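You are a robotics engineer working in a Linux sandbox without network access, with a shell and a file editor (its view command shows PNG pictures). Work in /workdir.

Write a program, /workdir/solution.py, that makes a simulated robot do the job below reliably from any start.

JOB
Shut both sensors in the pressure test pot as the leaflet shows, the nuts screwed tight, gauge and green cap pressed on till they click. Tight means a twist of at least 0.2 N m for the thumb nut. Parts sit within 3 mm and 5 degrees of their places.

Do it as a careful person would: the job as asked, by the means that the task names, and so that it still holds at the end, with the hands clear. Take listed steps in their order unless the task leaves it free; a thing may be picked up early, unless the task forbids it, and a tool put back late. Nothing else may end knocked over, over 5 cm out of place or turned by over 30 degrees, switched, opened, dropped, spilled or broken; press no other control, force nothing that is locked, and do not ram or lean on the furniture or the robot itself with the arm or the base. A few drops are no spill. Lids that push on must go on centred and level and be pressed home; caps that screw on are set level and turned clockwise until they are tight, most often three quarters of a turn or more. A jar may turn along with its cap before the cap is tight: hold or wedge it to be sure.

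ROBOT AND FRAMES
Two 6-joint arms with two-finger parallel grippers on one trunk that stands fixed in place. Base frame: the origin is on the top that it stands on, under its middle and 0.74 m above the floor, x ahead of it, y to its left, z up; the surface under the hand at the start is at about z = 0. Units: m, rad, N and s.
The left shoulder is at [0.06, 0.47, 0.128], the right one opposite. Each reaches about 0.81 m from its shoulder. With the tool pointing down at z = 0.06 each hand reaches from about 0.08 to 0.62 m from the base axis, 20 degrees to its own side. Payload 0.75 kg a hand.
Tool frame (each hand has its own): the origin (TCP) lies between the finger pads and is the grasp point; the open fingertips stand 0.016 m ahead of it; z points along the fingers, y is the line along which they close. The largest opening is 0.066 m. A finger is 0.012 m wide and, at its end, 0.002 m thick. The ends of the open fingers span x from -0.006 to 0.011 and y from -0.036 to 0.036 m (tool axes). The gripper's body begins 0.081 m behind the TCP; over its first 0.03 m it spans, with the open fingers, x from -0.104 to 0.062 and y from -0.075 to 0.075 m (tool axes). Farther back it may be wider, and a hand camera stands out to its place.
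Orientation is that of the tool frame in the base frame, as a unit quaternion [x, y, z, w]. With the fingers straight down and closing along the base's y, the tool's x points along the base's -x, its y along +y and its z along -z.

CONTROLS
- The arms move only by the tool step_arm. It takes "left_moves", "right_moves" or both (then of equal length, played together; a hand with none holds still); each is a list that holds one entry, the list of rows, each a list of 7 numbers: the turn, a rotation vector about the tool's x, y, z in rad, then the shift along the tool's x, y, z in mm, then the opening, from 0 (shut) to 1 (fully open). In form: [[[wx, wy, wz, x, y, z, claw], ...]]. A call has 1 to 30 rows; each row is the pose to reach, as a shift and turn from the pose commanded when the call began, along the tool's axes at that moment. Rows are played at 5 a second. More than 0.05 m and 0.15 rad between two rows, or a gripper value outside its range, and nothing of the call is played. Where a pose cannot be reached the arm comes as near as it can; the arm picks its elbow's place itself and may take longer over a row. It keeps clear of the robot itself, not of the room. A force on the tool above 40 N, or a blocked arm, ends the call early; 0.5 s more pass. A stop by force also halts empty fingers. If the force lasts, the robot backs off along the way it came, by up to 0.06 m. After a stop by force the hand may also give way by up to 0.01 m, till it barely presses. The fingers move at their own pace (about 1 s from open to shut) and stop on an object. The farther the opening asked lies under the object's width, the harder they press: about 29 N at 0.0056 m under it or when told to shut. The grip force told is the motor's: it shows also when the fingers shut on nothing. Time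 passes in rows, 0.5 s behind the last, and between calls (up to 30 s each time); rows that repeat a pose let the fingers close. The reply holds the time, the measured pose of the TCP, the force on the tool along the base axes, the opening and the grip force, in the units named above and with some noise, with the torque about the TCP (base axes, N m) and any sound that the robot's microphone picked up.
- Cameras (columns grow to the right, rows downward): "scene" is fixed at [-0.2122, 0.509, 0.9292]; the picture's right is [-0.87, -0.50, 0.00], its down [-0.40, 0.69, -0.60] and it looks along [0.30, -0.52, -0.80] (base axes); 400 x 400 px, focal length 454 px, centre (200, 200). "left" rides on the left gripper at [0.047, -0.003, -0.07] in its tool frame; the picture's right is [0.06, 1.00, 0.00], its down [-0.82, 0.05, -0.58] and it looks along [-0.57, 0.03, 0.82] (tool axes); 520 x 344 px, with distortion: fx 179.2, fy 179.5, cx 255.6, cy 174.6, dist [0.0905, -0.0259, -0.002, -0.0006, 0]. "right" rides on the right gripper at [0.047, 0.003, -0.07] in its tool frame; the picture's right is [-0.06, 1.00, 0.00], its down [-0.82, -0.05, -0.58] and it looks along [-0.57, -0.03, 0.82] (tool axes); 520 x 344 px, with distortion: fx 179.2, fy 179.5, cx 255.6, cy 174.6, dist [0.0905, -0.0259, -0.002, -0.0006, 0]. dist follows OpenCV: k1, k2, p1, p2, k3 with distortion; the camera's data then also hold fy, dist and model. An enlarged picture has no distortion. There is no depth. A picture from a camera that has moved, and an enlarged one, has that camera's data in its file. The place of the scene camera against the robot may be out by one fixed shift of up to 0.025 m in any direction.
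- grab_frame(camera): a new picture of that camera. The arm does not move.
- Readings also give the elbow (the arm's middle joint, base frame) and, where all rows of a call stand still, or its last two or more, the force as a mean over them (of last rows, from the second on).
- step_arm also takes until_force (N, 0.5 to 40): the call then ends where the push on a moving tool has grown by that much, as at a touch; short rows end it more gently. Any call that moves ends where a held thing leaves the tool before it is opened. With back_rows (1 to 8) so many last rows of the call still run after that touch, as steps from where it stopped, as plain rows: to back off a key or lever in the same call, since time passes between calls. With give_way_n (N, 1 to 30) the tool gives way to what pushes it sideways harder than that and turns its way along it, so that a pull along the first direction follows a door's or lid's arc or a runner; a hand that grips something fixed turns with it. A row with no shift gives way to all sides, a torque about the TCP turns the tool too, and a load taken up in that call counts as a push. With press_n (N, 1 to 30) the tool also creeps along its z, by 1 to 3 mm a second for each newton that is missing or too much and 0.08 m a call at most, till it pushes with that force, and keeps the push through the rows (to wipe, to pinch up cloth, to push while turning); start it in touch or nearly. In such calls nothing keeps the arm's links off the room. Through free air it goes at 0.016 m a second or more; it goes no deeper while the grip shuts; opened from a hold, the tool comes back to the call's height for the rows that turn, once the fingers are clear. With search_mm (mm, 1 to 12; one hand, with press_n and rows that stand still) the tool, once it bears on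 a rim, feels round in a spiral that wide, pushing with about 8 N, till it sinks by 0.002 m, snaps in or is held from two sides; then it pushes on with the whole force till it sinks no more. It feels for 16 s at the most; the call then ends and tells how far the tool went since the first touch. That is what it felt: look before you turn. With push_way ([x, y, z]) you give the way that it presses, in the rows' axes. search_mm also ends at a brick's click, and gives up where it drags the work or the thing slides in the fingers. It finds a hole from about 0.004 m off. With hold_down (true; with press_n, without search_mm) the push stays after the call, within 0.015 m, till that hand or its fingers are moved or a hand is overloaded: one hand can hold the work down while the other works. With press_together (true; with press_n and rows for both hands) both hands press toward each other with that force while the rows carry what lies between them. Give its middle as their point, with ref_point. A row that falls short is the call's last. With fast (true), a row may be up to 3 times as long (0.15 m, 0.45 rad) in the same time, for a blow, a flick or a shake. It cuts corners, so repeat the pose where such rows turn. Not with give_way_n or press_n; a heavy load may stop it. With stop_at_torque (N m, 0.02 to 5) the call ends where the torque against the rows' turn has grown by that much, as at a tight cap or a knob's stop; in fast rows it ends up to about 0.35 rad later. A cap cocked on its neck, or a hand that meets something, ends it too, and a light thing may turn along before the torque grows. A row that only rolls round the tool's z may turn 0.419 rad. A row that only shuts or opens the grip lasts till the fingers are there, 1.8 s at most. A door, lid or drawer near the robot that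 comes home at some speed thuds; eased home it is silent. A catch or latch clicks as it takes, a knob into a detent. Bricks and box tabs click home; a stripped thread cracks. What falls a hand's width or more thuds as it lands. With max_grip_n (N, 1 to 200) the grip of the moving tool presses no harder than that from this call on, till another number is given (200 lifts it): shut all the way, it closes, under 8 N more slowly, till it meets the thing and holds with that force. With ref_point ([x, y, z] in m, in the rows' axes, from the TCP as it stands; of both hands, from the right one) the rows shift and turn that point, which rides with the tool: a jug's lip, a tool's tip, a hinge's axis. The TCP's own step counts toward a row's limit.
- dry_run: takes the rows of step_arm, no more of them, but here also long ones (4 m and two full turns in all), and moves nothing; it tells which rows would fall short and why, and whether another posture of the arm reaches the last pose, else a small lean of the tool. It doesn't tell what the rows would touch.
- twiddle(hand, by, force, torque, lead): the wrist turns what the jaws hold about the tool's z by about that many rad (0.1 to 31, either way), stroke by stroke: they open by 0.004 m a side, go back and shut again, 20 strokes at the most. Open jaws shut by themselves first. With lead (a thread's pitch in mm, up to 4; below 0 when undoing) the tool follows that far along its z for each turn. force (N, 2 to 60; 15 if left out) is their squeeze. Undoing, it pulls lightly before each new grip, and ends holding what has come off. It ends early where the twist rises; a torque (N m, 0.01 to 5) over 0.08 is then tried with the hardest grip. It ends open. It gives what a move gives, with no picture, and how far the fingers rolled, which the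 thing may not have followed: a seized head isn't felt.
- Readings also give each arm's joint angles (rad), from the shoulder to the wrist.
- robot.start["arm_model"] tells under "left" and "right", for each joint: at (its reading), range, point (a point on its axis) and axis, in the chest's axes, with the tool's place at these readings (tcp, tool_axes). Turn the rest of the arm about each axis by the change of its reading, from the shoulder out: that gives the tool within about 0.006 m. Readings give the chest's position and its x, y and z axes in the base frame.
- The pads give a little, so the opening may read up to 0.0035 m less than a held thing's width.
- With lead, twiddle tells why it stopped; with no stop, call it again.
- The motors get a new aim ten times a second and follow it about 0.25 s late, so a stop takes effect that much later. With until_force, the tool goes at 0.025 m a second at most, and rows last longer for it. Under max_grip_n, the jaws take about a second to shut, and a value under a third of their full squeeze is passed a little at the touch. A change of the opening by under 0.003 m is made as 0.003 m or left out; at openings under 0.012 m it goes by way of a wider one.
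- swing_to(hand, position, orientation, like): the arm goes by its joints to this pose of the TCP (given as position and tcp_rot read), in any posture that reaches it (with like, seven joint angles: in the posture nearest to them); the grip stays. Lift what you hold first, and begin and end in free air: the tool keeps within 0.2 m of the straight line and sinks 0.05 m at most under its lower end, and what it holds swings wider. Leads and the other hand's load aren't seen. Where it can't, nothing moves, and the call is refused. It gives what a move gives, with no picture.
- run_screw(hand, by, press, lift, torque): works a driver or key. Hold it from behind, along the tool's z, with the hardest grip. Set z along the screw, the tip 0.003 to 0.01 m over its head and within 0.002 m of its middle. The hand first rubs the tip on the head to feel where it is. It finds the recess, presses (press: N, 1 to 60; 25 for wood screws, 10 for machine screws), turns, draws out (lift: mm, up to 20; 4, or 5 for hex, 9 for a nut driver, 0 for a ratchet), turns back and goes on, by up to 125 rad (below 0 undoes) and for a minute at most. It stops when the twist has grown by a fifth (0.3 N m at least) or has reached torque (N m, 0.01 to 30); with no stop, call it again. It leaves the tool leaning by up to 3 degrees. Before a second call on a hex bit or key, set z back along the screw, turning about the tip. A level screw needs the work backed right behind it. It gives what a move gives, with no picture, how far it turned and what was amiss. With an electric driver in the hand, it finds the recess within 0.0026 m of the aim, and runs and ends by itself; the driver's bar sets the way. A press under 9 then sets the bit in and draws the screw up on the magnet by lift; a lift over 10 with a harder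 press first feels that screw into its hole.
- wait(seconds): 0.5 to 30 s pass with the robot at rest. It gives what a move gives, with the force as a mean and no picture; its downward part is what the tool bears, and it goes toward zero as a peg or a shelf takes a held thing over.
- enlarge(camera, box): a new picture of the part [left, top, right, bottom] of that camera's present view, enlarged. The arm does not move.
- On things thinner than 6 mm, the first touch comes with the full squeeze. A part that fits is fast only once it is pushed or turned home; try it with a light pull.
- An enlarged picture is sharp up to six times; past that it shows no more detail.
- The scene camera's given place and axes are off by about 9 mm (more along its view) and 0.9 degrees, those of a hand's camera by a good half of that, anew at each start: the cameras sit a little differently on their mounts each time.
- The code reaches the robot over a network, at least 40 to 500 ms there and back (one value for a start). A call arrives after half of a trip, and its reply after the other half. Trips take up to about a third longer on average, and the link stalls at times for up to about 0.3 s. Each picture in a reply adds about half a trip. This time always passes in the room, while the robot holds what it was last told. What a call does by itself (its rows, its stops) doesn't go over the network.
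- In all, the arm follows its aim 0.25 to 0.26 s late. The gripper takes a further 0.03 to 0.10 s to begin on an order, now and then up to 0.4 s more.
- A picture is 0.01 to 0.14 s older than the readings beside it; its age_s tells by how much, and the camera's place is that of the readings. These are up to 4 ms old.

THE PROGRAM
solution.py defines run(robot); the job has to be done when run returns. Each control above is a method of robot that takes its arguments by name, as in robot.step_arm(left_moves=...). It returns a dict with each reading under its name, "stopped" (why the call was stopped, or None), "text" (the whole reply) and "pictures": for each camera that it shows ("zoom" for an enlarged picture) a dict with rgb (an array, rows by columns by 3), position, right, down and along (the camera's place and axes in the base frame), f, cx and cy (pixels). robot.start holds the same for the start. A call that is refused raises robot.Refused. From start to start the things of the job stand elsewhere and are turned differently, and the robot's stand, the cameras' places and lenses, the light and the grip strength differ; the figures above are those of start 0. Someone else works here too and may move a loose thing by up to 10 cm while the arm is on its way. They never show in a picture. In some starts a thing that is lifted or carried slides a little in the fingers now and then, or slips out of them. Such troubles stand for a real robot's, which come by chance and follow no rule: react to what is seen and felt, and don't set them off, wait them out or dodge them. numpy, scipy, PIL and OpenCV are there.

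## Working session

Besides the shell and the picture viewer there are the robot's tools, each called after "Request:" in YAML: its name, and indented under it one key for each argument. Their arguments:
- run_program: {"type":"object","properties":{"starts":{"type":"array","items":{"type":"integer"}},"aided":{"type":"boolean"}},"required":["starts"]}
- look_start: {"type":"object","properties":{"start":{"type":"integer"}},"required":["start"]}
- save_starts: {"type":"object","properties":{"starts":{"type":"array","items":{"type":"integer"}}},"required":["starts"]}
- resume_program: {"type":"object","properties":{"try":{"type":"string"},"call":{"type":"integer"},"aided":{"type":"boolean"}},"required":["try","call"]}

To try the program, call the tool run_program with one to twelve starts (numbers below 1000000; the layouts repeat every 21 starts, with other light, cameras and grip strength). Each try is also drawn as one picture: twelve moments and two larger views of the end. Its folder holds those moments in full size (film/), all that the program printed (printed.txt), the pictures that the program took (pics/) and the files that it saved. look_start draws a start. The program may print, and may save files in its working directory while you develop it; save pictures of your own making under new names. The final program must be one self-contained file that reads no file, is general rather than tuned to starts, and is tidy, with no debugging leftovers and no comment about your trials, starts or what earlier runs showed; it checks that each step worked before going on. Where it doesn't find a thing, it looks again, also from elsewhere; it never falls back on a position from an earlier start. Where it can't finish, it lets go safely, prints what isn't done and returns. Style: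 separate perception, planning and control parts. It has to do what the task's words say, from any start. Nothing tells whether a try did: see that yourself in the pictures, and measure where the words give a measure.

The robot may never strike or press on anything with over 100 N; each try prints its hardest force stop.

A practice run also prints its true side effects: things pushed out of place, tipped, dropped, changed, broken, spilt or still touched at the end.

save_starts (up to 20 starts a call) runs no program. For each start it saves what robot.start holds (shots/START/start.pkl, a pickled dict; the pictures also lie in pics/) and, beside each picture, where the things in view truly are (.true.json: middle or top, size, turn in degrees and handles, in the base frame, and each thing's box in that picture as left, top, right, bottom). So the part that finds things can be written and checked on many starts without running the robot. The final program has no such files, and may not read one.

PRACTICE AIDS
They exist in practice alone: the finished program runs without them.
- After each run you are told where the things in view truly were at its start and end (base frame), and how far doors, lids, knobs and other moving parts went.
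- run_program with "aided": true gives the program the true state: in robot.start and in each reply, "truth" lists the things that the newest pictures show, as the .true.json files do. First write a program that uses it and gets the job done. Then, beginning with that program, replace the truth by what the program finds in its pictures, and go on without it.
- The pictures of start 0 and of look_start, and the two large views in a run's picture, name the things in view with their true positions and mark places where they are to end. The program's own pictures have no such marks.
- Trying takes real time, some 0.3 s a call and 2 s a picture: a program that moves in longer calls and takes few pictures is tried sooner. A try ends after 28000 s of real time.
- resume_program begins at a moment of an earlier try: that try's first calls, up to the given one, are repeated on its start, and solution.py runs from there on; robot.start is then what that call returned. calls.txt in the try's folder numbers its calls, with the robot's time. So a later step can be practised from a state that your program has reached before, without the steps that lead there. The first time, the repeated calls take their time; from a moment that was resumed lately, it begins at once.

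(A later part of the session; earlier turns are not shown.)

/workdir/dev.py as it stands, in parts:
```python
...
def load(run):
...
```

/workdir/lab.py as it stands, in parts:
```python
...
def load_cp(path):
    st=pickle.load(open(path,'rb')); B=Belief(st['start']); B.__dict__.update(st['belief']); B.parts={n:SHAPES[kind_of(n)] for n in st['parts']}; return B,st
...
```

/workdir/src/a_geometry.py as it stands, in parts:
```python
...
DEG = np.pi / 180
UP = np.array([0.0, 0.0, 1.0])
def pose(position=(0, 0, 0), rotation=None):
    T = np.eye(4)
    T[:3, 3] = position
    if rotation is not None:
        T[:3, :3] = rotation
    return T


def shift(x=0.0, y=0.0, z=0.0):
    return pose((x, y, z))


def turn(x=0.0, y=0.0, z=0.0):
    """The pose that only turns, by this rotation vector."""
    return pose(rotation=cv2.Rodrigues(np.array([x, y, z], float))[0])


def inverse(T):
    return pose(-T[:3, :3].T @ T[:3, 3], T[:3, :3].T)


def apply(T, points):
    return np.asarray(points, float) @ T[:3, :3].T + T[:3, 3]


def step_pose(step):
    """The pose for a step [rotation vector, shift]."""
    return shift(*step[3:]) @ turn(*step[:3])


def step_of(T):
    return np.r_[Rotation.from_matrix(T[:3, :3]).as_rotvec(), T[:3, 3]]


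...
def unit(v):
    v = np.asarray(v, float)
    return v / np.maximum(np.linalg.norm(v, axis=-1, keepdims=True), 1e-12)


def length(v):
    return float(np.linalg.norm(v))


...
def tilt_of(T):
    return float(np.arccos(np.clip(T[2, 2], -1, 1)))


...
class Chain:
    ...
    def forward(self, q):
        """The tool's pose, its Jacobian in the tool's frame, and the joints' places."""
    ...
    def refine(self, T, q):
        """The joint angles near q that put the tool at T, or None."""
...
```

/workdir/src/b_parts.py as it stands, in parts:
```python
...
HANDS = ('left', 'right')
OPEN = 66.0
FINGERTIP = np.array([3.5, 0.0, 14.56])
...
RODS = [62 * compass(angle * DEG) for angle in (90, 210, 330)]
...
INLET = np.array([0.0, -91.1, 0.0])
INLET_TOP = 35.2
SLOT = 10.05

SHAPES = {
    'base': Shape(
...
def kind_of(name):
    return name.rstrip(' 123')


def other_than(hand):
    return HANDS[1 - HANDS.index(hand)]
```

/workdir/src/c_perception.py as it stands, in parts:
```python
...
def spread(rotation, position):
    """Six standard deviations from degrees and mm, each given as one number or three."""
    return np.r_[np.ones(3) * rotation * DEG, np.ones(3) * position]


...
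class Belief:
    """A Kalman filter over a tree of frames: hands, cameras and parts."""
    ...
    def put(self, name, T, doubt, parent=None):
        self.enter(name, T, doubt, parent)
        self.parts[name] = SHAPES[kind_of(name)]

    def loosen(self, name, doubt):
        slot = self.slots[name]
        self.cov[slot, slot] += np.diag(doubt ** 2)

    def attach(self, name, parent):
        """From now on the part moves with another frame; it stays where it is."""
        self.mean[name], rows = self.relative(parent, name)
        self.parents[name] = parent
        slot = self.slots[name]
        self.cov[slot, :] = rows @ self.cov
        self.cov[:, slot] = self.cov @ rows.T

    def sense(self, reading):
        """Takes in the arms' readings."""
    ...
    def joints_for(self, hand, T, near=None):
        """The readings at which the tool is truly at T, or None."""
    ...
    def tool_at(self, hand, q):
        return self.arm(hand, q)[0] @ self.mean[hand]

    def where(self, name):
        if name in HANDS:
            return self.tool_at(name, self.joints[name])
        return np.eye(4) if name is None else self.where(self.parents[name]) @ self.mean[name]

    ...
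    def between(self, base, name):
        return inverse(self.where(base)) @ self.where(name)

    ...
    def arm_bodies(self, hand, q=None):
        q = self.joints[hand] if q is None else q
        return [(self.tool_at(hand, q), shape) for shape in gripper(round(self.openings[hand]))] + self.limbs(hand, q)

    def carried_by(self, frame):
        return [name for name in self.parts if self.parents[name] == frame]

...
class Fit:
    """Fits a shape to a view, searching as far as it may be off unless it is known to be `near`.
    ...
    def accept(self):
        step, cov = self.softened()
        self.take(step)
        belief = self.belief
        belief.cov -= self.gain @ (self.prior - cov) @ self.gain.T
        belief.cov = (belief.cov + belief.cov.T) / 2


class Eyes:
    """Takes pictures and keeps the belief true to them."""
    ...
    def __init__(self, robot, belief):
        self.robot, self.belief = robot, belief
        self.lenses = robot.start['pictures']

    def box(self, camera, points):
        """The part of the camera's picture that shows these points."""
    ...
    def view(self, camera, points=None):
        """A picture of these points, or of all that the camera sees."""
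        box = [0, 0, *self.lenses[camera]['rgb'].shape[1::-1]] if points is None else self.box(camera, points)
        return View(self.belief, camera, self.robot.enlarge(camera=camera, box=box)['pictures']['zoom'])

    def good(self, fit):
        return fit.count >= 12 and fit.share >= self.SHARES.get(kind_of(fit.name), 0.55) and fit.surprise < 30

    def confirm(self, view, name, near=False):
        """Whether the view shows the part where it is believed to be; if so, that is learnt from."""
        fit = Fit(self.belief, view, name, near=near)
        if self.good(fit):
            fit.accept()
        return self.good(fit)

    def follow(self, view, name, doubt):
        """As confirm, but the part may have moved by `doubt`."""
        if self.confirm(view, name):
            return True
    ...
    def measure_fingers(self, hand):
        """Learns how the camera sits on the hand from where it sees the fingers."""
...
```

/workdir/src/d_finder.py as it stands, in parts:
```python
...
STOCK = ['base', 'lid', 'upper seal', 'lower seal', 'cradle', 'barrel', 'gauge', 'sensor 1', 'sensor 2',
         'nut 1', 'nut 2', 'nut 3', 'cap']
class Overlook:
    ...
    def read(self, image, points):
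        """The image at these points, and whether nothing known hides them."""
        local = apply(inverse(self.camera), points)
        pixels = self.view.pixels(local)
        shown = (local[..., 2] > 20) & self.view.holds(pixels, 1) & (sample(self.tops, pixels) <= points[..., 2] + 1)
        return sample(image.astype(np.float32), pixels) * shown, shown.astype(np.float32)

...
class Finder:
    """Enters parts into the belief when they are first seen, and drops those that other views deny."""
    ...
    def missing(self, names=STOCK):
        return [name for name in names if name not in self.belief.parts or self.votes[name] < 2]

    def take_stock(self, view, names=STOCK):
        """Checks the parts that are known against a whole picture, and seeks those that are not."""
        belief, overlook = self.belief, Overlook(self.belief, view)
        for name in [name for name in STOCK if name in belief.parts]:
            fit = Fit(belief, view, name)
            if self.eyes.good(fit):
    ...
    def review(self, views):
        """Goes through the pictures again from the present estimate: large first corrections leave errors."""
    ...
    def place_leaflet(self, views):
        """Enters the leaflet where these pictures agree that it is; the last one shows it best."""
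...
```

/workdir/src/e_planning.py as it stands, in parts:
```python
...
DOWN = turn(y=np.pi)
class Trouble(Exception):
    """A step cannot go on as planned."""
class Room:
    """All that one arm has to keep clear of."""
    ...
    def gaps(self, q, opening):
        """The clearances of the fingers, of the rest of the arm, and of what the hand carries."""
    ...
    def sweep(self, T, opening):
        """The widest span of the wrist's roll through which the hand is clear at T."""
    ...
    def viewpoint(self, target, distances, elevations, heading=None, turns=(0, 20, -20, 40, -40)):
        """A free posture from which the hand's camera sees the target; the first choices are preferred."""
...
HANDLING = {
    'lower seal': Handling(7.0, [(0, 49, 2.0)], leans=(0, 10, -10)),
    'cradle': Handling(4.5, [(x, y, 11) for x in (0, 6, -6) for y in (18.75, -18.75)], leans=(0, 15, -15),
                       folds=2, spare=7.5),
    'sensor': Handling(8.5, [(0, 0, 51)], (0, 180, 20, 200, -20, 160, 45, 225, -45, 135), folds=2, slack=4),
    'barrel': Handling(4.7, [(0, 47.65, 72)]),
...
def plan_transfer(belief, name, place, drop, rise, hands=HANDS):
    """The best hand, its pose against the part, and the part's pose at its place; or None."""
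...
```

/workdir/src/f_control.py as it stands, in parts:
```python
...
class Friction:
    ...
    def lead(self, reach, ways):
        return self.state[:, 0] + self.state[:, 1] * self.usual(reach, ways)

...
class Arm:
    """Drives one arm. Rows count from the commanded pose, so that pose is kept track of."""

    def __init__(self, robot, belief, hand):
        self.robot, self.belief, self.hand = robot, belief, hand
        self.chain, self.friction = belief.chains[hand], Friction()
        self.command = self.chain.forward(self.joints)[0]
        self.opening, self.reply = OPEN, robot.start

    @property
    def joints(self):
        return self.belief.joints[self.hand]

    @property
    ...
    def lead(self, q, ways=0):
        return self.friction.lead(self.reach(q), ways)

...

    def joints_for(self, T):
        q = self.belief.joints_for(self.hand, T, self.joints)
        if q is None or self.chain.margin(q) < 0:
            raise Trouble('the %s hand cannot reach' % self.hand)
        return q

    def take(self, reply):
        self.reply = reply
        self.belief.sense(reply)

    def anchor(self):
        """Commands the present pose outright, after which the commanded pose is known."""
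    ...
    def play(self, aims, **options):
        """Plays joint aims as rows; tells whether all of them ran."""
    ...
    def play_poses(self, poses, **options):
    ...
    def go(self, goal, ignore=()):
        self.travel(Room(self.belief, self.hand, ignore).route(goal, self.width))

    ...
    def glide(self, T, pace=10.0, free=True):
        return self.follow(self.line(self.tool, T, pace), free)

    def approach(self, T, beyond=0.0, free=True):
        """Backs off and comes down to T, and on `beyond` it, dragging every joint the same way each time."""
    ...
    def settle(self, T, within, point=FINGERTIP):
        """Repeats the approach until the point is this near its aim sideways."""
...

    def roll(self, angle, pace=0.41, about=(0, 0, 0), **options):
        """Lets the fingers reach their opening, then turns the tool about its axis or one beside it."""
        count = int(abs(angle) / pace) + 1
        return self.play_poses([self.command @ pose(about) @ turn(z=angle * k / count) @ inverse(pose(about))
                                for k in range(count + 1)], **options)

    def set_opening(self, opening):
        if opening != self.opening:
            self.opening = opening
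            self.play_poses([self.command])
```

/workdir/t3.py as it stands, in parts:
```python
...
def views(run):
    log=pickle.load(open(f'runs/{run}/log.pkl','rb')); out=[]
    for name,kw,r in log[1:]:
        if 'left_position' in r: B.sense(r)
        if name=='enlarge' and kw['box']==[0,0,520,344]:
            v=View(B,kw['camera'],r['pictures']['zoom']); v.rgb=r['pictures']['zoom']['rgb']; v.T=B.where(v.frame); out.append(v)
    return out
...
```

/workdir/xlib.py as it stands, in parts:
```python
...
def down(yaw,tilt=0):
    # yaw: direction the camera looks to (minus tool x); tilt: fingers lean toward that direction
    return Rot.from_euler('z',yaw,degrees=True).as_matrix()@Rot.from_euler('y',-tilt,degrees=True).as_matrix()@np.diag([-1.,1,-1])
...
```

View /workdir/runs/036_start0/film.png

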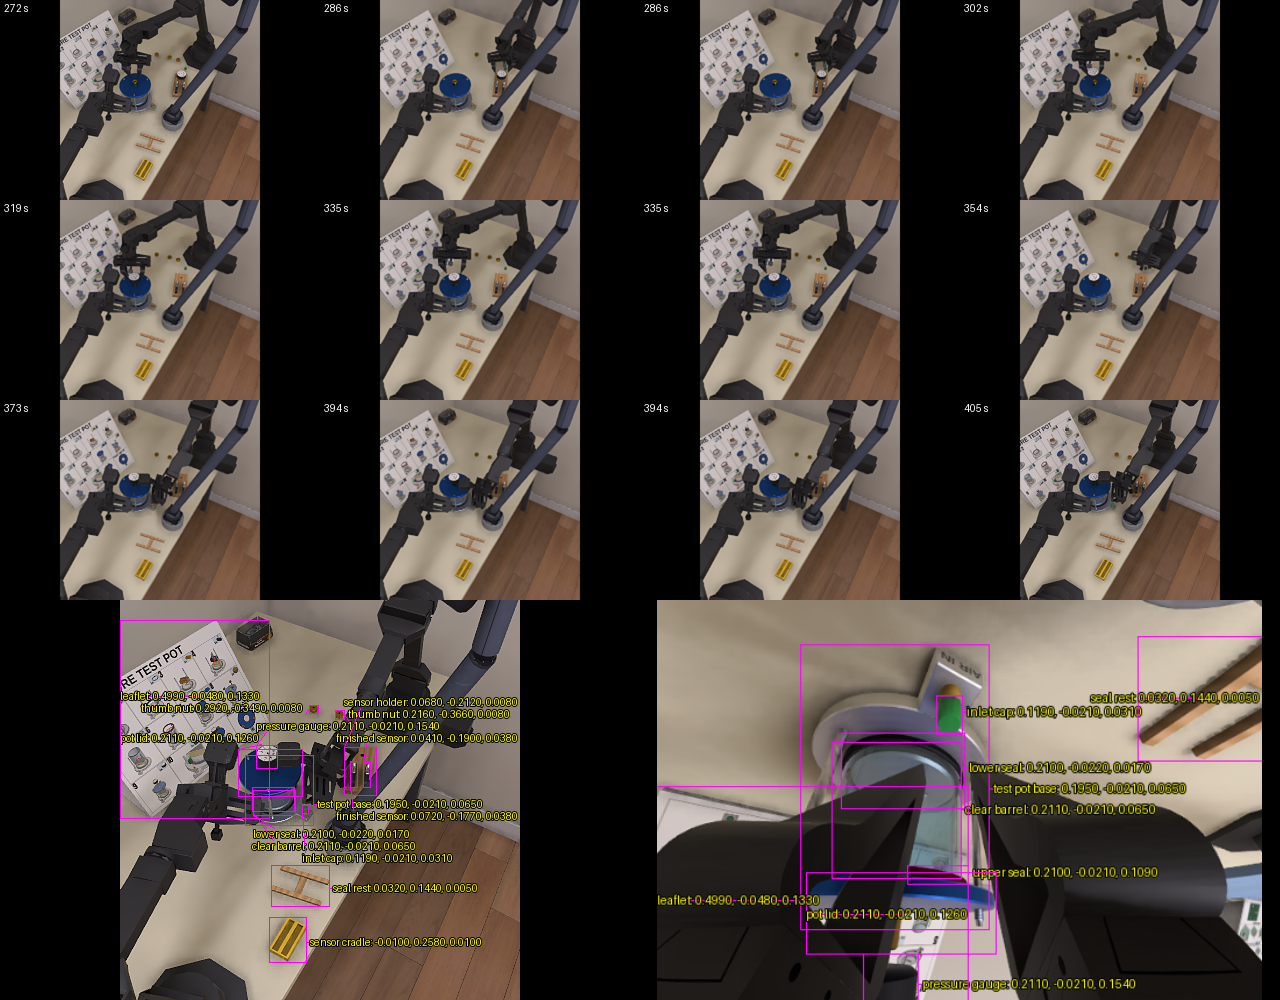

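```bash
cd /workdir; cat > t24.py <<'E'
from lab import *
B,st=load_cp('runs/036_start0/cp_gauge_in.pkl'); L=pickle.load(open('runs/036_start0/log.pkl','rb')); ch=B.chains['right']
rows=[]
for cp,lo,hi in (('gauge',163,174),('cap',206,217)):
    B,st=load_cp('runs/036_start0/cp_%s_in.pkl'%cp); C=st['arms']['right']['command']
    for n,k,kw,r in L:
        if lo<=n<=hi:
            C=C@step_pose(kw['right_moves'][0][-1][:6]); B.sense(r); q=B.joints['right']; aim=ch.refine(C,q)
            T,J,_=ch.forward(q); R=T[:3,:3]
            W=np.r_[R.T@r['right_ft_torque'],R.T@np.array(r['right_contact_force'])/1000]
            tau=-J.T@W; rows.append((aim-q,tau)); print(n,(aim-q)*1e3,tau,r['right_ft_torque'])
for sl in (slice(0,12),slice(12,24)):
  d,t=np.array(rows[sl]).transpose(1,0,2)
  print('kp',[np.round(np.polyfit(t[:,j],d[:,j],1)*1e3,1).tolist() for j in range(6)])
E
python3 t24.py
```

```text
163 [ -0.18 -22.09  -1.98   1.97  -5.28   0.95] [ 0.27  1.12  2.37  0.01  1.22 -0.02] [-0.23, 0.12, -0.01]
164 [ -0.86 -21.78   0.43   1.72  -6.59   0.39] [ 0.14  1.4   2.62 -0.04  1.27  0.02] [-0.23, 0.12, 0.03]
165 [ -0.68 -22.69   1.23   1.86  -6.1    0.14] [-0.07  0.96  2.18 -0.16  1.11  0.04] [-0.23, 0.18, 0.05]
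166 [ -0.47 -22.3    4.92   1.85  -9.46  -0.48] [ 0.08  3.19  3.96 -0.07  1.32  0.01] [-0.39, 0.13, 0.03]
167 [ -0.6  -17.01   4.58   1.    -7.59  -0.54] [ 0.22  4.54  4.86 -0.04  1.31  0.01] [-0.44, 0.15, 0.03]
168 [ -0.6  -15.57  10.35   0.57 -12.8   -1.23] [-0.28  5.28  5.27 -0.27  1.27 -0.04] [-0.43, 0.12, -0.02]
169 [-0.53 -9.27  8.17  0.17 -9.94 -0.14] [-0.23  6.27  6.25 -0.32  1.57 -0.03] [-0.39, 0.15, -0.01]
170 [ -0.8   -6.33  11.49   0.2  -12.5   -0.61] [ 0.24  6.5   5.72 -0.07  0.97 -0.01] [-0.45, 0.14, 0.01]
171 [ -0.36  -1.73  12.04  -1.09 -11.62  -0.76] [ 0.38  7.65  6.39 -0.11  0.93 -0.04] [-0.42, 0.2, -0.01]
172 [ -0.66   1.6   14.46  -0.33 -13.39  -1.21] [ 0.1   8.07  6.5  -0.23  0.8  -0.04] [-0.42, 0.2, -0.01]
173 [ -0.46   5.1   16.94  -1.3  -15.83  -1.52] [ 0.44  8.59  6.73 -0.06  0.73  0.02] [-0.4, 0.17, 0.04]
174 [ -0.69  12.68  12.53  -0.72 -10.76  -1.86] [ 0.05  9.21  6.84 -0.22  0.52 -0.  ] [-0.37, 0.14, 0.02]
206 [ -0.38 -18.44  -3.19  -7.08  -4.     6.78] [-0.68  0.77  1.72 -0.    0.67 -0.06] [-0.24, 0.0, -0.16]
207 [ -0.52 -14.54  -1.01  -9.1   -6.87  10.99] [-0.4   1.27  1.64  0.19  0.37  0.03] [-0.3, -0.04, -0.09]
208 [  0.54 -10.43   0.17 -11.29  -9.1   10.72] [-0.6   1.08  0.93 -0.1   0.02 -0.02] [-0.29, 0.03, -0.13]
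209 [  0.49  -6.78  -0.13 -10.08  -9.66  10.07] [-0.18  1.71  1.11  0.09 -0.18 -0.03] [-0.32, 0.02, -0.15]
210 [  0.31  -2.99  -1.12 -10.6  -10.68  10.49] [-0.55  1.47  0.93 -0.01 -0.17 -0.  ] [-0.33, -0.03, -0.13]
211 [  0.72   0.87  -0.84 -11.83 -11.95  10.65] [-0.09  1.75  0.24 -0.03 -0.73 -0.04] [-0.3, 0.01, -0.15]
212 [  0.34   1.88  -2.33 -10.64 -11.4    8.17] [-0.3   2.82  0.62  0.09 -0.86  0.01] [-0.28, -0.05, -0.1]
213 [ -0.29   5.83  -2.1  -10.24 -13.58   9.08] [-0.86  4.17  1.09  0.04 -1.06  0.05] [-0.37, -0.03, -0.09]
214 [ -0.75   9.98  -1.62 -11.01 -18.44  11.25] [-0.73  5.38  0.38 -0.14 -1.99 -0.  ] [-0.43, 0.08, -0.15]
215 [ -1.45  14.57  -1.16  -8.57 -21.42  10.67] [-1.48  7.91  2.73  0.15 -1.45  0.01] [-0.49, 0.01, -0.17]
216 [ -2.01  18.76   0.11  -7.86 -25.7   12.44] [-1.11  8.5   2.36  0.25 -1.98  0.03] [-0.53, -0.02, -0.17]
217 [ -2.09  23.1   -0.71  -6.05 -25.96  14.01] [-0.81  9.48  2.13  0.41 -2.51  0.09] [-0.54, -0.05, -0.12]
kp [[0.3, -0.6], [3.8, -30.1], [3.2, -7.9], [3.7, 1.0], [5.6, -16.2], [5.5, -0.5]]
kp [[1.9, 0.8], [3.9, -13.2], [0.2, -1.4], [8.9, -10.2], [6.8, -8.5], [28.0, 10.3]]
```

```bash
cd /workdir
python3 - <<'E'
p='/workdir/src/f_control.py'; s=open(p).read()
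s=s.replace('''    """Drives one arm. Rows count from the commanded pose, so that pose is kept track of."""

''','''    """Drives one arm. Rows count from the commanded pose, so that pose is kept track of."""

    GIVE = np.array([23, 3.8, 4.2, 80, 27, 80]) * 1e-6  # rad for each N mm on a joint

''')
s=s.replace("        self.opening, self.reply = OPEN, robot.start\n","        self.opening, self.reply, self.heard = OPEN, robot.start, ''\n")
s=s.replace("        self.reply = reply\n        self.belief.sense(reply)","        self.reply = reply\n        self.heard += str(reply.get('heard') or '')\n        self.belief.sense(reply)")
s=s.replace('''    def roll(self, angle''','''    def push(self, T, force, point):
        """Aims at T and leans on from there, so that a point of the tool presses straight down."""
        q = self.joints_for(T)
        tool, J, _ = self.chain.forward(q)
        torques = J.T @ np.r_[np.cross(point, -tool[2, :3]), -tool[2, :3]] * force
        aim = q + self.lead(q, np.sign(self.joints_for(shift(z=-3) @ T) - q)) + self.GIVE * torques
        step = step_of(inverse(self.command) @ self.chain.forward(aim)[0])
        return self.play_poses([self.command @ step_pose(step * min(1, k / 4)) for k in range(1, 6)])

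    def relax(self):
        """Stops pressing on whatever the tool touches."""
        self.play([self.joints + self.lead(self.joints)] * 2)

    def roll(self, angle''')
open(p,'w').write(s)

p='/workdir/src/c_perception.py'; s=open(p).read()
s=s.replace('''        self.lenses = robot.start['pictures']
''','''        self.lenses = robot.start['pictures']
        self.denied = set()
''')
s=s.replace('''        fit = Fit(self.belief, view, name, near=near)
        if self.good(fit):
            fit.accept()
        return self.good(fit)
''','''        fit = Fit(self.belief, view, name, near=near)
        if self.good(fit):
            fit.accept()
            self.denied.discard(name)
        elif fit.count >= 25 and fit.share < 0.15:
            self.denied.add(name)
        return self.good(fit)
''')
open(p,'w').write(s)

p='/workdir/src/d_finder.py'; s=open(p).read()
s=s.replace('''        return [name for name in names if name not in self.belief.parts or self.votes[name] < 2]
''','''        return [name for name in names if name not in self.belief.parts or self.votes[name] < 2]

    def distrust(self, name):
        """From now on the part counts as missing until it is seen again."""
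        self.votes[name] = min(self.votes.get(name, 0), 1)
        self.eyes.denied.discard(name)
''')
open(p,'w').write(s)
E
cat > src/g_job.py <<'E'


# ======================================================================
# The job: the leaflet's steps, each one checked before the next.
# ======================================================================

class Seat:
    """A part's place in the pot's frame. It comes down from `rise` above it, may first touch at `rim`,
    and goes without force as far as `drop`. Let go, it stays at `rest`."""

    def __init__(self, place, rise, rim, drop=0.0, rest=0.0, clicks=False):
        self.place, self.rise, self.rim, self.drop, self.rest, self.clicks = place, rise, rim, drop, rest, clicks


NUTS = ['nut 1', 'nut 2', 'nut 3']
SEATS = {
    'lower seal': Seat(shift(z=14), 128, 12, 11.2),
    'cradle': Seat(shift(z=26), 116, 3),
    'sensor 1': Seat(shift(y=SLOT, z=33), 109, 13),
    'sensor 2': Seat(shift(y=-SLOT, z=33), 109, 13),
    'barrel': Seat(shift(z=20), 122, 6),
    'upper seal': Seat(shift(z=104.3), 38, 5.9, 3.8),
    'lid': Seat(shift(z=107.8), 35, 16.2),
    **{name: Seat(shift(*rod[:2], 121.0), 28, 9.0, 5.8, 6.0) for name, rod in zip(NUTS, RODS)},
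    'gauge': Seat(shift(z=131.3), 35, 11.5, 2.5, clicks=True),
    'cap': Seat(shift(*INLET[:2], 24.1), 25, 11, 7.5, clicks=True),
}


class Job:
    TRIES = 4
    NUT_OPENING = 33.0
    TWIST = 0.33

    def __init__(self, robot):
        self.belief = Belief(robot.start)
        self.eyes = Eyes(robot, self.belief)
        self.arms = {hand: Arm(robot, self.belief, hand) for hand in HANDS}
        self.homes = dict(self.belief.joints)
        self.finder, self.origins, self.places = None, {}, {}
        self.steps = [('put in the ' + name, self.place, name) for name in list(SEATS)[:7]]
        for name in NUTS:
            self.steps += [('put on ' + name, self.place, name), ('run down ' + name, self.run_down, name)]
        self.steps += [('tighten ' + name, self.tighten, name) for name in NUTS * 2]
        self.steps += [('press on the ' + name, self.place, name) for name in ('gauge', 'cap')]

    def do(self):
        self.survey()
        while self.steps:
            self.attempt(*self.steps[0][1:])
            self.steps.pop(0)

    def attempt(self, step, name):
        for left in reversed(range(self.TRIES)):
            try:
                return step(name)
            except Trouble as trouble:
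                print('Trouble:', trouble)
                if not left:
                    raise
                self.recover(name)

    # ---- looking

    def visit(self, hand, target, *choices, reserved=(), **more):
        """Moves a hand to where its camera sees the target; tells whether there is such a place."""
        q = Room(self.belief, hand, reserved=reserved).viewpoint(np.array(target, float), *choices, **more)
        if q is not None:
            self.arms[hand].go(q)
            self.arms[hand].set_opening(OPEN)
        return q is not None

    def survey(self):
        for hand, arm in self.arms.items():
            arm.anchor()
            self.eyes.measure_fingers(hand)
        self.finder, views = Finder(self.belief, self.eyes), []
        for hand, side in zip(HANDS, (1, -1)):
            for target, distance, elevation, swing in (((150, 230, 0), 340, 72, 0), ((200, 200, 0), 330, 60, -45),
                                                       ((120, 200, 0), 330, 80, 50), ((200, 0, 30), 330, 55, 0)):
                if self.visit(hand, np.multiply(target, (1, side, 1)), [distance, distance + 40], [elevation],
                              turns=[side * swing]):
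                    views.append(self.eyes.view(hand))
                    self.finder.take_stock(views[-1])
                    if len(views) % 2 == 0:
                        self.finder.review(views)
        views.append(self.eyes.view('scene'))
        self.finder.take_stock(views[-1], [])
        self.finder.place_leaflet(views)
        self.eyes.denied.clear()
        self.search(STOCK)

    def search(self, names, near=(150, 0)):
        """Looks over the table, beginning near a spot, until each of these parts has been seen twice."""
        belief = self.belief
        spots = sorted(itertools.product((20, 160, 300), (-400, -260, -110, 110, 260, 400)),
                       key=lambda spot: length(np.subtract(spot, near)))
        for look in range(len(spots) + 8):
            missing = self.finder.missing(names)
            if not missing or not spots:
                break
            guessed = [name for name in missing if name in belief.parts]
            spot = belief.where(guessed[look % len(guessed)])[:2, 3] if guessed and look % 3 < 2 else spots.pop(0)
            hand = HANDS[int(spot[1] < 0)]
            turns = np.roll((0, 35, -35, 70, -70), -look)
            if not belief.carried_by(hand) and self.visit(hand, (*spot, 0), (270, 310, 360), (85, 75, 62), turns=turns):
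                self.finder.take_stock(self.eyes.view(hand), names)
        lost = [name for name in names if name not in belief.parts]
        if lost:
            raise Trouble('the %s is not to be found' % ', '.join(lost))

    def watch(self, hand, work=()):
        """Parks a hand where it sees the pot from the side and is clear of the other one at these poses."""
        belief, worker = self.belief, other_than(hand)
        postures = [q for q in (belief.joints_for(worker, T) for T in work) if q is not None]
        reserved = [body for q in postures for body in belief.arm_bodies(worker, q)]
        if not self.visit(hand, apply(belief.where('base'), (0, 0, 70)), (300, 340, 400, 470), (33, 42, 55),
                          reserved=reserved):
            self.arms[hand].go(self.homes[hand])

    def sees(self, *names, first=HANDS[0]):
        """Looks with both hands' cameras and tells whether they show these parts."""
        return set(names) <= self.eyes.look(first, *names) | self.eyes.look(other_than(first), *names)

    def loose_parts(self):
        return [name for name in STOCK if name in self.belief.parts and self.belief.parents[name] is None]

    # ---- taking a part

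    def fetch(self, name):
        """Picks the part up with the hand that can place it, unless it is in a hand. Gives that arm."""
        belief, seat, handling = self.belief, SEATS[name], HANDLING[kind_of(name)]
        if belief.parents[name] in HANDS:
            return self.arms[belief.parents[name]]
        doubtful = [other for other in self.loose_parts() if other in self.eyes.denied]
        for other in doubtful:
            self.finder.distrust(other)
        self.search(sorted({name, *doubtful}, key=STOCK.index), belief.where(name)[:2, 3])
        plan = plan_transfer(belief, name, belief.where('base') @ seat.place, 0 if seat.clicks else seat.drop, seat.rise)
        if plan is None:
            raise Trouble('no hand can bring the %s to its place' % name)
        hand, grasp, place = plan
        self.watch(other_than(hand), [shift(z=height) @ T @ grasp for T, heights in (
            (belief.where(name), (0, 60)), (place, (0, seat.rise))) for height in heights])
        self.places[name] = inverse(belief.where('base')) @ place
        self.pick(self.arms[hand], name, grasp)
        return self.arms[hand]

    def pick(self, arm, name, grasp):
        belief, handling = self.belief, HANDLING[kind_of(name)]
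        arm.go(arm.joints_for(shift(z=55) @ belief.where(name) @ grasp, afresh=True))
        arm.set_opening(handling.opening)
        for height in (26, 0):
            if name not in self.eyes.look(arm.hand, name):
                raise Trouble('the %s is not where it was' % name)
            T = shift(z=height) @ belief.where(name) @ grasp
            arm.glide(shift(z=8) @ T)
            arm.settle(T, 1.0 if height == 0 else 3.0)
        arm.set_opening(0.0, max_grip_n=200)
        if not -4.5 < arm.width - handling.width < 2.5:
            raise Trouble('the fingers missed the %s' % name)
        self.origins[name] = belief.where(name)
        belief.attach(name, arm.hand)
        aside = apply(belief.mean[name] @ grasp, FINGERTIP)[1]
        belief.mean[name] = shift(y=-aside) @ belief.mean[name]
        belief.loosen(name, spread(2, 0.7))
        arm.glide(shift(z=32) @ arm.tool)
        if not self.holds(arm, name):
            raise Trouble('the %s is not in the hand' % name)

    def holds(self, arm, name):
        return arm.width > max(1.0, HANDLING[kind_of(name)].width - 5) and name in self.eyes.look(arm.hand, name)

    # ---- placing a part

    def aim(self, name, place, height):
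        """The tool's pose with the held part this high over its place."""
        return self.belief.where('base') @ shift(z=height) @ place @ inverse(self.belief.mean[name])

    def offset(self, name):
        """Where the part is against its place."""
        return self.belief.between('base', name)[:3, 3] - SEATS[name].place[:3, 3]

    def inspect(self, arm, name):
        """Measures the held part against the pot."""
        self.belief.loosen(name, spread(0.3, 0.15))
        if not self.sees(name, 'base', first=arm.hand):
            raise Trouble('the %s is not seen over the pot' % name)

    def place(self, name):
        """Brings a part from where it is to its place in the pot."""
        seat = SEATS[name]
        if self.is_seated(name) and not seat.clicks:
            return
        arm = self.fetch(name)
        place = self.places[name]
        arm.go(arm.joints_for(self.aim(name, place, seat.rise), afresh=True))
        self.inspect(arm, name)
        arm.settle(self.aim(name, place, self.offset(name)[2]), 1.5)
        arm.glide(self.aim(name, place, seat.rim + (12 if name == 'lower seal' else 7)), 7.0)
        if name == 'lower seal':
            self.hook_on(arm, name, place)
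        else:
            self.insert(arm, name, place)
        if seat.clicks:
            self.press_home(arm, name, place)
        self.release(arm, name, shift(z=seat.rest) @ place)
        if not self.sees(name, 'base', first=arm.hand) or not self.is_seated(name):
            raise Trouble('the %s is not in its place' % name)

    def is_seated(self, name):
        if name not in self.belief.parts or self.belief.parents[name] != 'base':
            return False
        offset, tilt = self.offset(name), tilt_of(self.belief.between('base', name))
        tilt_allowed = 3.0 if name in ('lower seal', 'barrel', 'lid') else 4.5 if name != 'cap' else 8.0
        return length(offset[:2]) < 2.5 and offset[2] < SEATS[name].rest + 2.5 and tilt < tilt_allowed * DEG

    def hook_on(self, arm, name, place):
        """A finger does not fit between ring and boss, so the far side is hooked on and the near side let fall."""
        drop = SEATS[name].drop
        grip = apply(place @ inverse(self.belief.mean[name]), FINGERTIP) * (1, 1, 0) + place[2, 3] * UP
        near = unit(grip * (1, 1, 0))
        hooked = pose(grip) @ turn(*np.cross(near, UP) * 4.5 * DEG) @ pose(-grip) @ place
        arm.settle(self.aim(name, hooked, 23), 1.0)
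        self.inspect(arm, name)
        arm.settle(self.aim(name, hooked, 21), 0.8)
        arm.glide(self.aim(name, hooked, drop + 3), 3.0, free=False)
        arm.glide(self.aim(name, pose(0.8 * near) @ hooked, drop), 2.0, free=False)

    def insert(self, arm, name, place):
        """Pecks until the part goes past the rim of its seat, then lowers it as far as it goes without force."""
        seat, bias = SEATS[name], np.zeros(3)
        depth = min(seat.rim - seat.drop, 3.5)
        for peck in range(24):
            if peck % 2 == 0:
                if peck:
                    arm.glide(shift(z=6) @ arm.tool, free=False)
                self.inspect(arm, name)
                arm.settle(self.aim(name, place, seat.rim + 3), 1.0)
            arm.approach(self.aim(name, pose(bias) @ place, seat.rim + 0.5), 4.0, free=False)
            if self.offset(name)[2] < seat.rim - 0.55 * depth:
                break
            bias -= 0.3 * self.offset(name) * (1, 1, 0)
        else:
            raise Trouble('the %s does not go in' % name)
        if self.offset(name)[2] > seat.drop + 1:
            arm.glide(self.aim(name, place, seat.drop - 0.5), 3.0, free=False)
        self.inspect(arm, name)
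        if self.offset(name)[2] > seat.drop + 2.5:
            raise Trouble('the %s is not down' % name)

    def press_home(self, arm, name, place):
        """Presses harder and harder, easing off in between, until the part clicks."""
        arm.heard = ''
        for force in (8, 15, 21, 26, 8, 28, 8, 30):
            clicked = 'snap' in arm.heard or 'click' in arm.heard
            arm.push(self.aim(name, place, max(0.0, self.offset(name)[2] - 2)), 12 if clicked else force,
                     self.belief.mean[name][:3, 3])
            if clicked:
                break
        arm.relax()
        if 'snap' not in arm.heard and 'click' not in arm.heard:
            raise Trouble('the %s did not click' % name)

    def release(self, arm, name, place, parent='base'):
        arm.set_opening(HANDLING[kind_of(name)].loose)
        self.belief.put(name, place, spread(2, 1.5), parent)
        arm.glide(shift(z=40) @ arm.tool, free=False)

    # ---- screwing the nuts down

    def gap_under(self, name):
        return self.belief.between('lid', name)[2, 3] - LID_TOP

    def on_nut(self, hand, name, roll=None):
        """The tool's pose upright on the nut, with the wrist at this roll."""
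        belief = self.belief
        T = pose(belief.where(name)[:3, 3], belief.where('base')[:3, :3]) @ shift(z=3.5 + FINGERTIP[2]) @ DOWN
        if roll is None:
            return T
        q = belief.joints_for(hand, T)
        if q is None:
            raise Trouble('the %s hand cannot reach the %s' % (hand, name))
        return belief.tool_at(hand, np.r_[q[:5], roll])

    def take_station(self, name):
        """Brings the hand that can turn the nut farthest in one stroke over it. Gives its arm and that span."""
        belief = self.belief
        spans = {hand: Room(belief, hand, ignore=(name, other_than(hand))).sweep(self.on_nut(hand, name), self.NUT_OPENING)
                 for hand in HANDS}
        hand = max(HANDS, key=lambda hand: np.ptp(spans[hand]) - length(belief.between(name, hand)[:2, 3]) / 250)
        arm, (low, high) = self.arms[hand], spans[hand]
        if high - low < 0.8:
            raise Trouble('no hand can turn the %s' % name)
        self.watch(other_than(hand), [self.on_nut(hand, name, roll) for roll in np.linspace(low, high, 8)])
        arm.go(arm.joints_for(shift(z=35) @ self.on_nut(hand, name, low), afresh=True))
        arm.set_opening(self.NUT_OPENING)
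        if not self.sees(name, 'base', first=hand):
            raise Trouble('the %s is not on its rod' % name)
        arm.glide(shift(z=8) @ self.on_nut(hand, name, low))
        return arm, low, high

    def stroke(self, arm, name, low, angle, pace, **limits):
        """Winds the wrist back, grips the nut and turns it clockwise. Tells whether the twist stopped that."""
        belief = self.belief
        if arm.joints[5] > low + 0.05:
            arm.roll(low - arm.joints[5])
        arm.settle(self.on_nut(arm.hand, name, low), 1.2)
        arm.opening = 0.0
        arm.roll(angle, pace, **limits)
        stop, turned, width = arm.reply['stopped'] or '', arm.joints[5] - low, arm.width
        arm.set_opening(self.NUT_OPENING)
        if not 19 < width < 27:
            raise Trouble('the fingers missed the %s' % name)
        belief.mean[name] = shift(z=-min(turned / (2 * np.pi), max(0.0, self.gap_under(name)))) @ belief.mean[name]
        belief.loosen(name, spread(0.2, (0.1, 0.1, 0.2)))
        belief.loosen('base', spread((0, 0, 1), (1, 1, 0)))
        if 'base' not in self.eyes.look(other_than(arm.hand), 'base', name):
            self.eyes.look(arm.hand, 'base', name)
        return 'torque' in stop or 'twist' in stop

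    def run_down(self, name):
        """Stops short of the lid: one nut that bears on it alone would lever it up."""
        arm, low, high = self.take_station(name)
        for _ in range(int(50 / (high - low))):
            if self.gap_under(name) < 1.2:
                return arm.glide(shift(z=35) @ arm.tool, free=False)
            angle = min(high - low, 2 * np.pi * (self.gap_under(name) - 0.8))
            self.stroke(arm, name, low, angle, 0.41, stop_at_torque=0.15, max_grip_n=12)
        raise Trouble('the %s does not run down' % name)

    def tighten(self, name):
        arm, low, high = self.take_station(name)
        angle = min(high - low, 2.7)
        for _ in range(int(20 / angle)):
            stalled = self.stroke(arm, name, low, angle, 0.15, stop_at_torque=self.TWIST, max_grip_n=200)
            if stalled and self.gap_under(name) < 1.0:
                return arm.glide(shift(z=35) @ arm.tool, free=False)
        raise Trouble('the %s does not get tight' % name)

    # ---- when something has gone wrong

    def back_off(self, arm, name=None):
        """Lifts a hand straight out of the work; a part that it no longer holds is forgotten."""
        belief = self.belief
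        arm.relax()
        for held in belief.carried_by(arm.hand):
            if not self.holds(arm, held):
                belief.attach(held, None)
        if not belief.carried_by(arm.hand) and arm.opening < 1:
            arm.set_opening(HANDLING[kind_of(name)].loose if name else OPEN)
        for _ in range(8):
            if Room(belief, arm.hand).gaps(arm.joints, arm.width).min() > 10 and belief.where(arm.hand)[2, 3] > 60:
                break
            arm.glide(shift(z=25) @ arm.tool, free=False)

    def recover(self, name):
        """Gets the hands clear and finds out where the part is now."""
        belief = self.belief
        for arm in self.arms.values():
            self.back_off(arm, name)
        if name in belief.parts and belief.parents[name] in HANDS:
            return
        if name in belief.parts and belief.parents[name] == 'base' and self.sees(name, 'base'):
            return
        near = belief.where(name)[:2, 3]
        belief.parts.pop(name, None)
        self.search([name], near)

    def retire(self):
        """Sets down what a hand still holds, and takes the hands away."""
        belief = self.belief
        for hand, arm in self.arms.items():
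            try:
                self.back_off(arm)
                for name in belief.carried_by(hand):
                    T = self.origins[name] @ inverse(belief.mean[name])
                    arm.go(arm.joints_for(shift(z=30) @ T, afresh=True))
                    arm.glide(shift(z=1) @ T, 4.0, free=False)
                    self.release(arm, name, self.origins[name], None)
                arm.go(self.homes[hand])
            except Trouble as trouble:
                print('Trouble:', trouble)


def run(robot):
    job = Job(robot)
    try:
        job.do()
    except (Trouble, robot.Refused) as trouble:
        print('Giving up:', trouble)
    job.retire()
    print('Not done: ' + ', '.join(step[0] for step in job.steps) if job.steps else 'The pot is shut.')
E
python3 - <<'E'
p='/workdir/src/f_control.py'; s=open(p).read()
s=s.replace('''    def joints_for(self, T):
        q = self.belief.joints_for(self.hand, T, self.joints)
''','''    def joints_for(self, T, afresh=False):
        """The joints for a pose: near the present ones, or worked out afresh."""
        q = self.belief.joints_for(self.hand, T, None if afresh else self.joints)
''')
s=s.replace('''    def set_opening(self, opening):
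        if opening != self.opening:
            self.opening = opening
            self.play_poses([self.command])''','''    def set_opening(self, opening, **options):
        if opening != self.opening:
            self.opening = opening
            self.play_poses([self.command], **options)''')
open(p,'w').write(s)
p='/workdir/src/b_parts.py'; s=open(p).read()
s=s.replace("SLOT = 10.05\n","SLOT = 10.05\nLID_TOP = 13.2\n"); open(p,'w').write(s)
E
grep -h -o "stopped[^}]*" -r runs/03[1-4]*/calls.txt | sort | uniq -c | head; grep -h STOPPED runs/03[0-4]*/printed.txt runs/019*/printed.txt runs/025*/printed.txt | cut -c1-200 | sort | uniq | head -20
```

```text
  [215] STOPPED stopped in row 7 (right hand): the torque grew by the amount asked; the commanded pose is now the measured one
  [22] STOPPED stopped in row 21 (right hand): the force on the tool passed its limit at 40 N (the readings are from after the stop) (hand on the other arm); the commanded pose is now the measured one
  [458] STOPPED the grip shut on nothing
  [505] STOPPED the arm has no room for the strokes
  [54] STOPPED stopped in row 7 (left hand): the held thing left the tool; the commanded pose is now the measured one
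```

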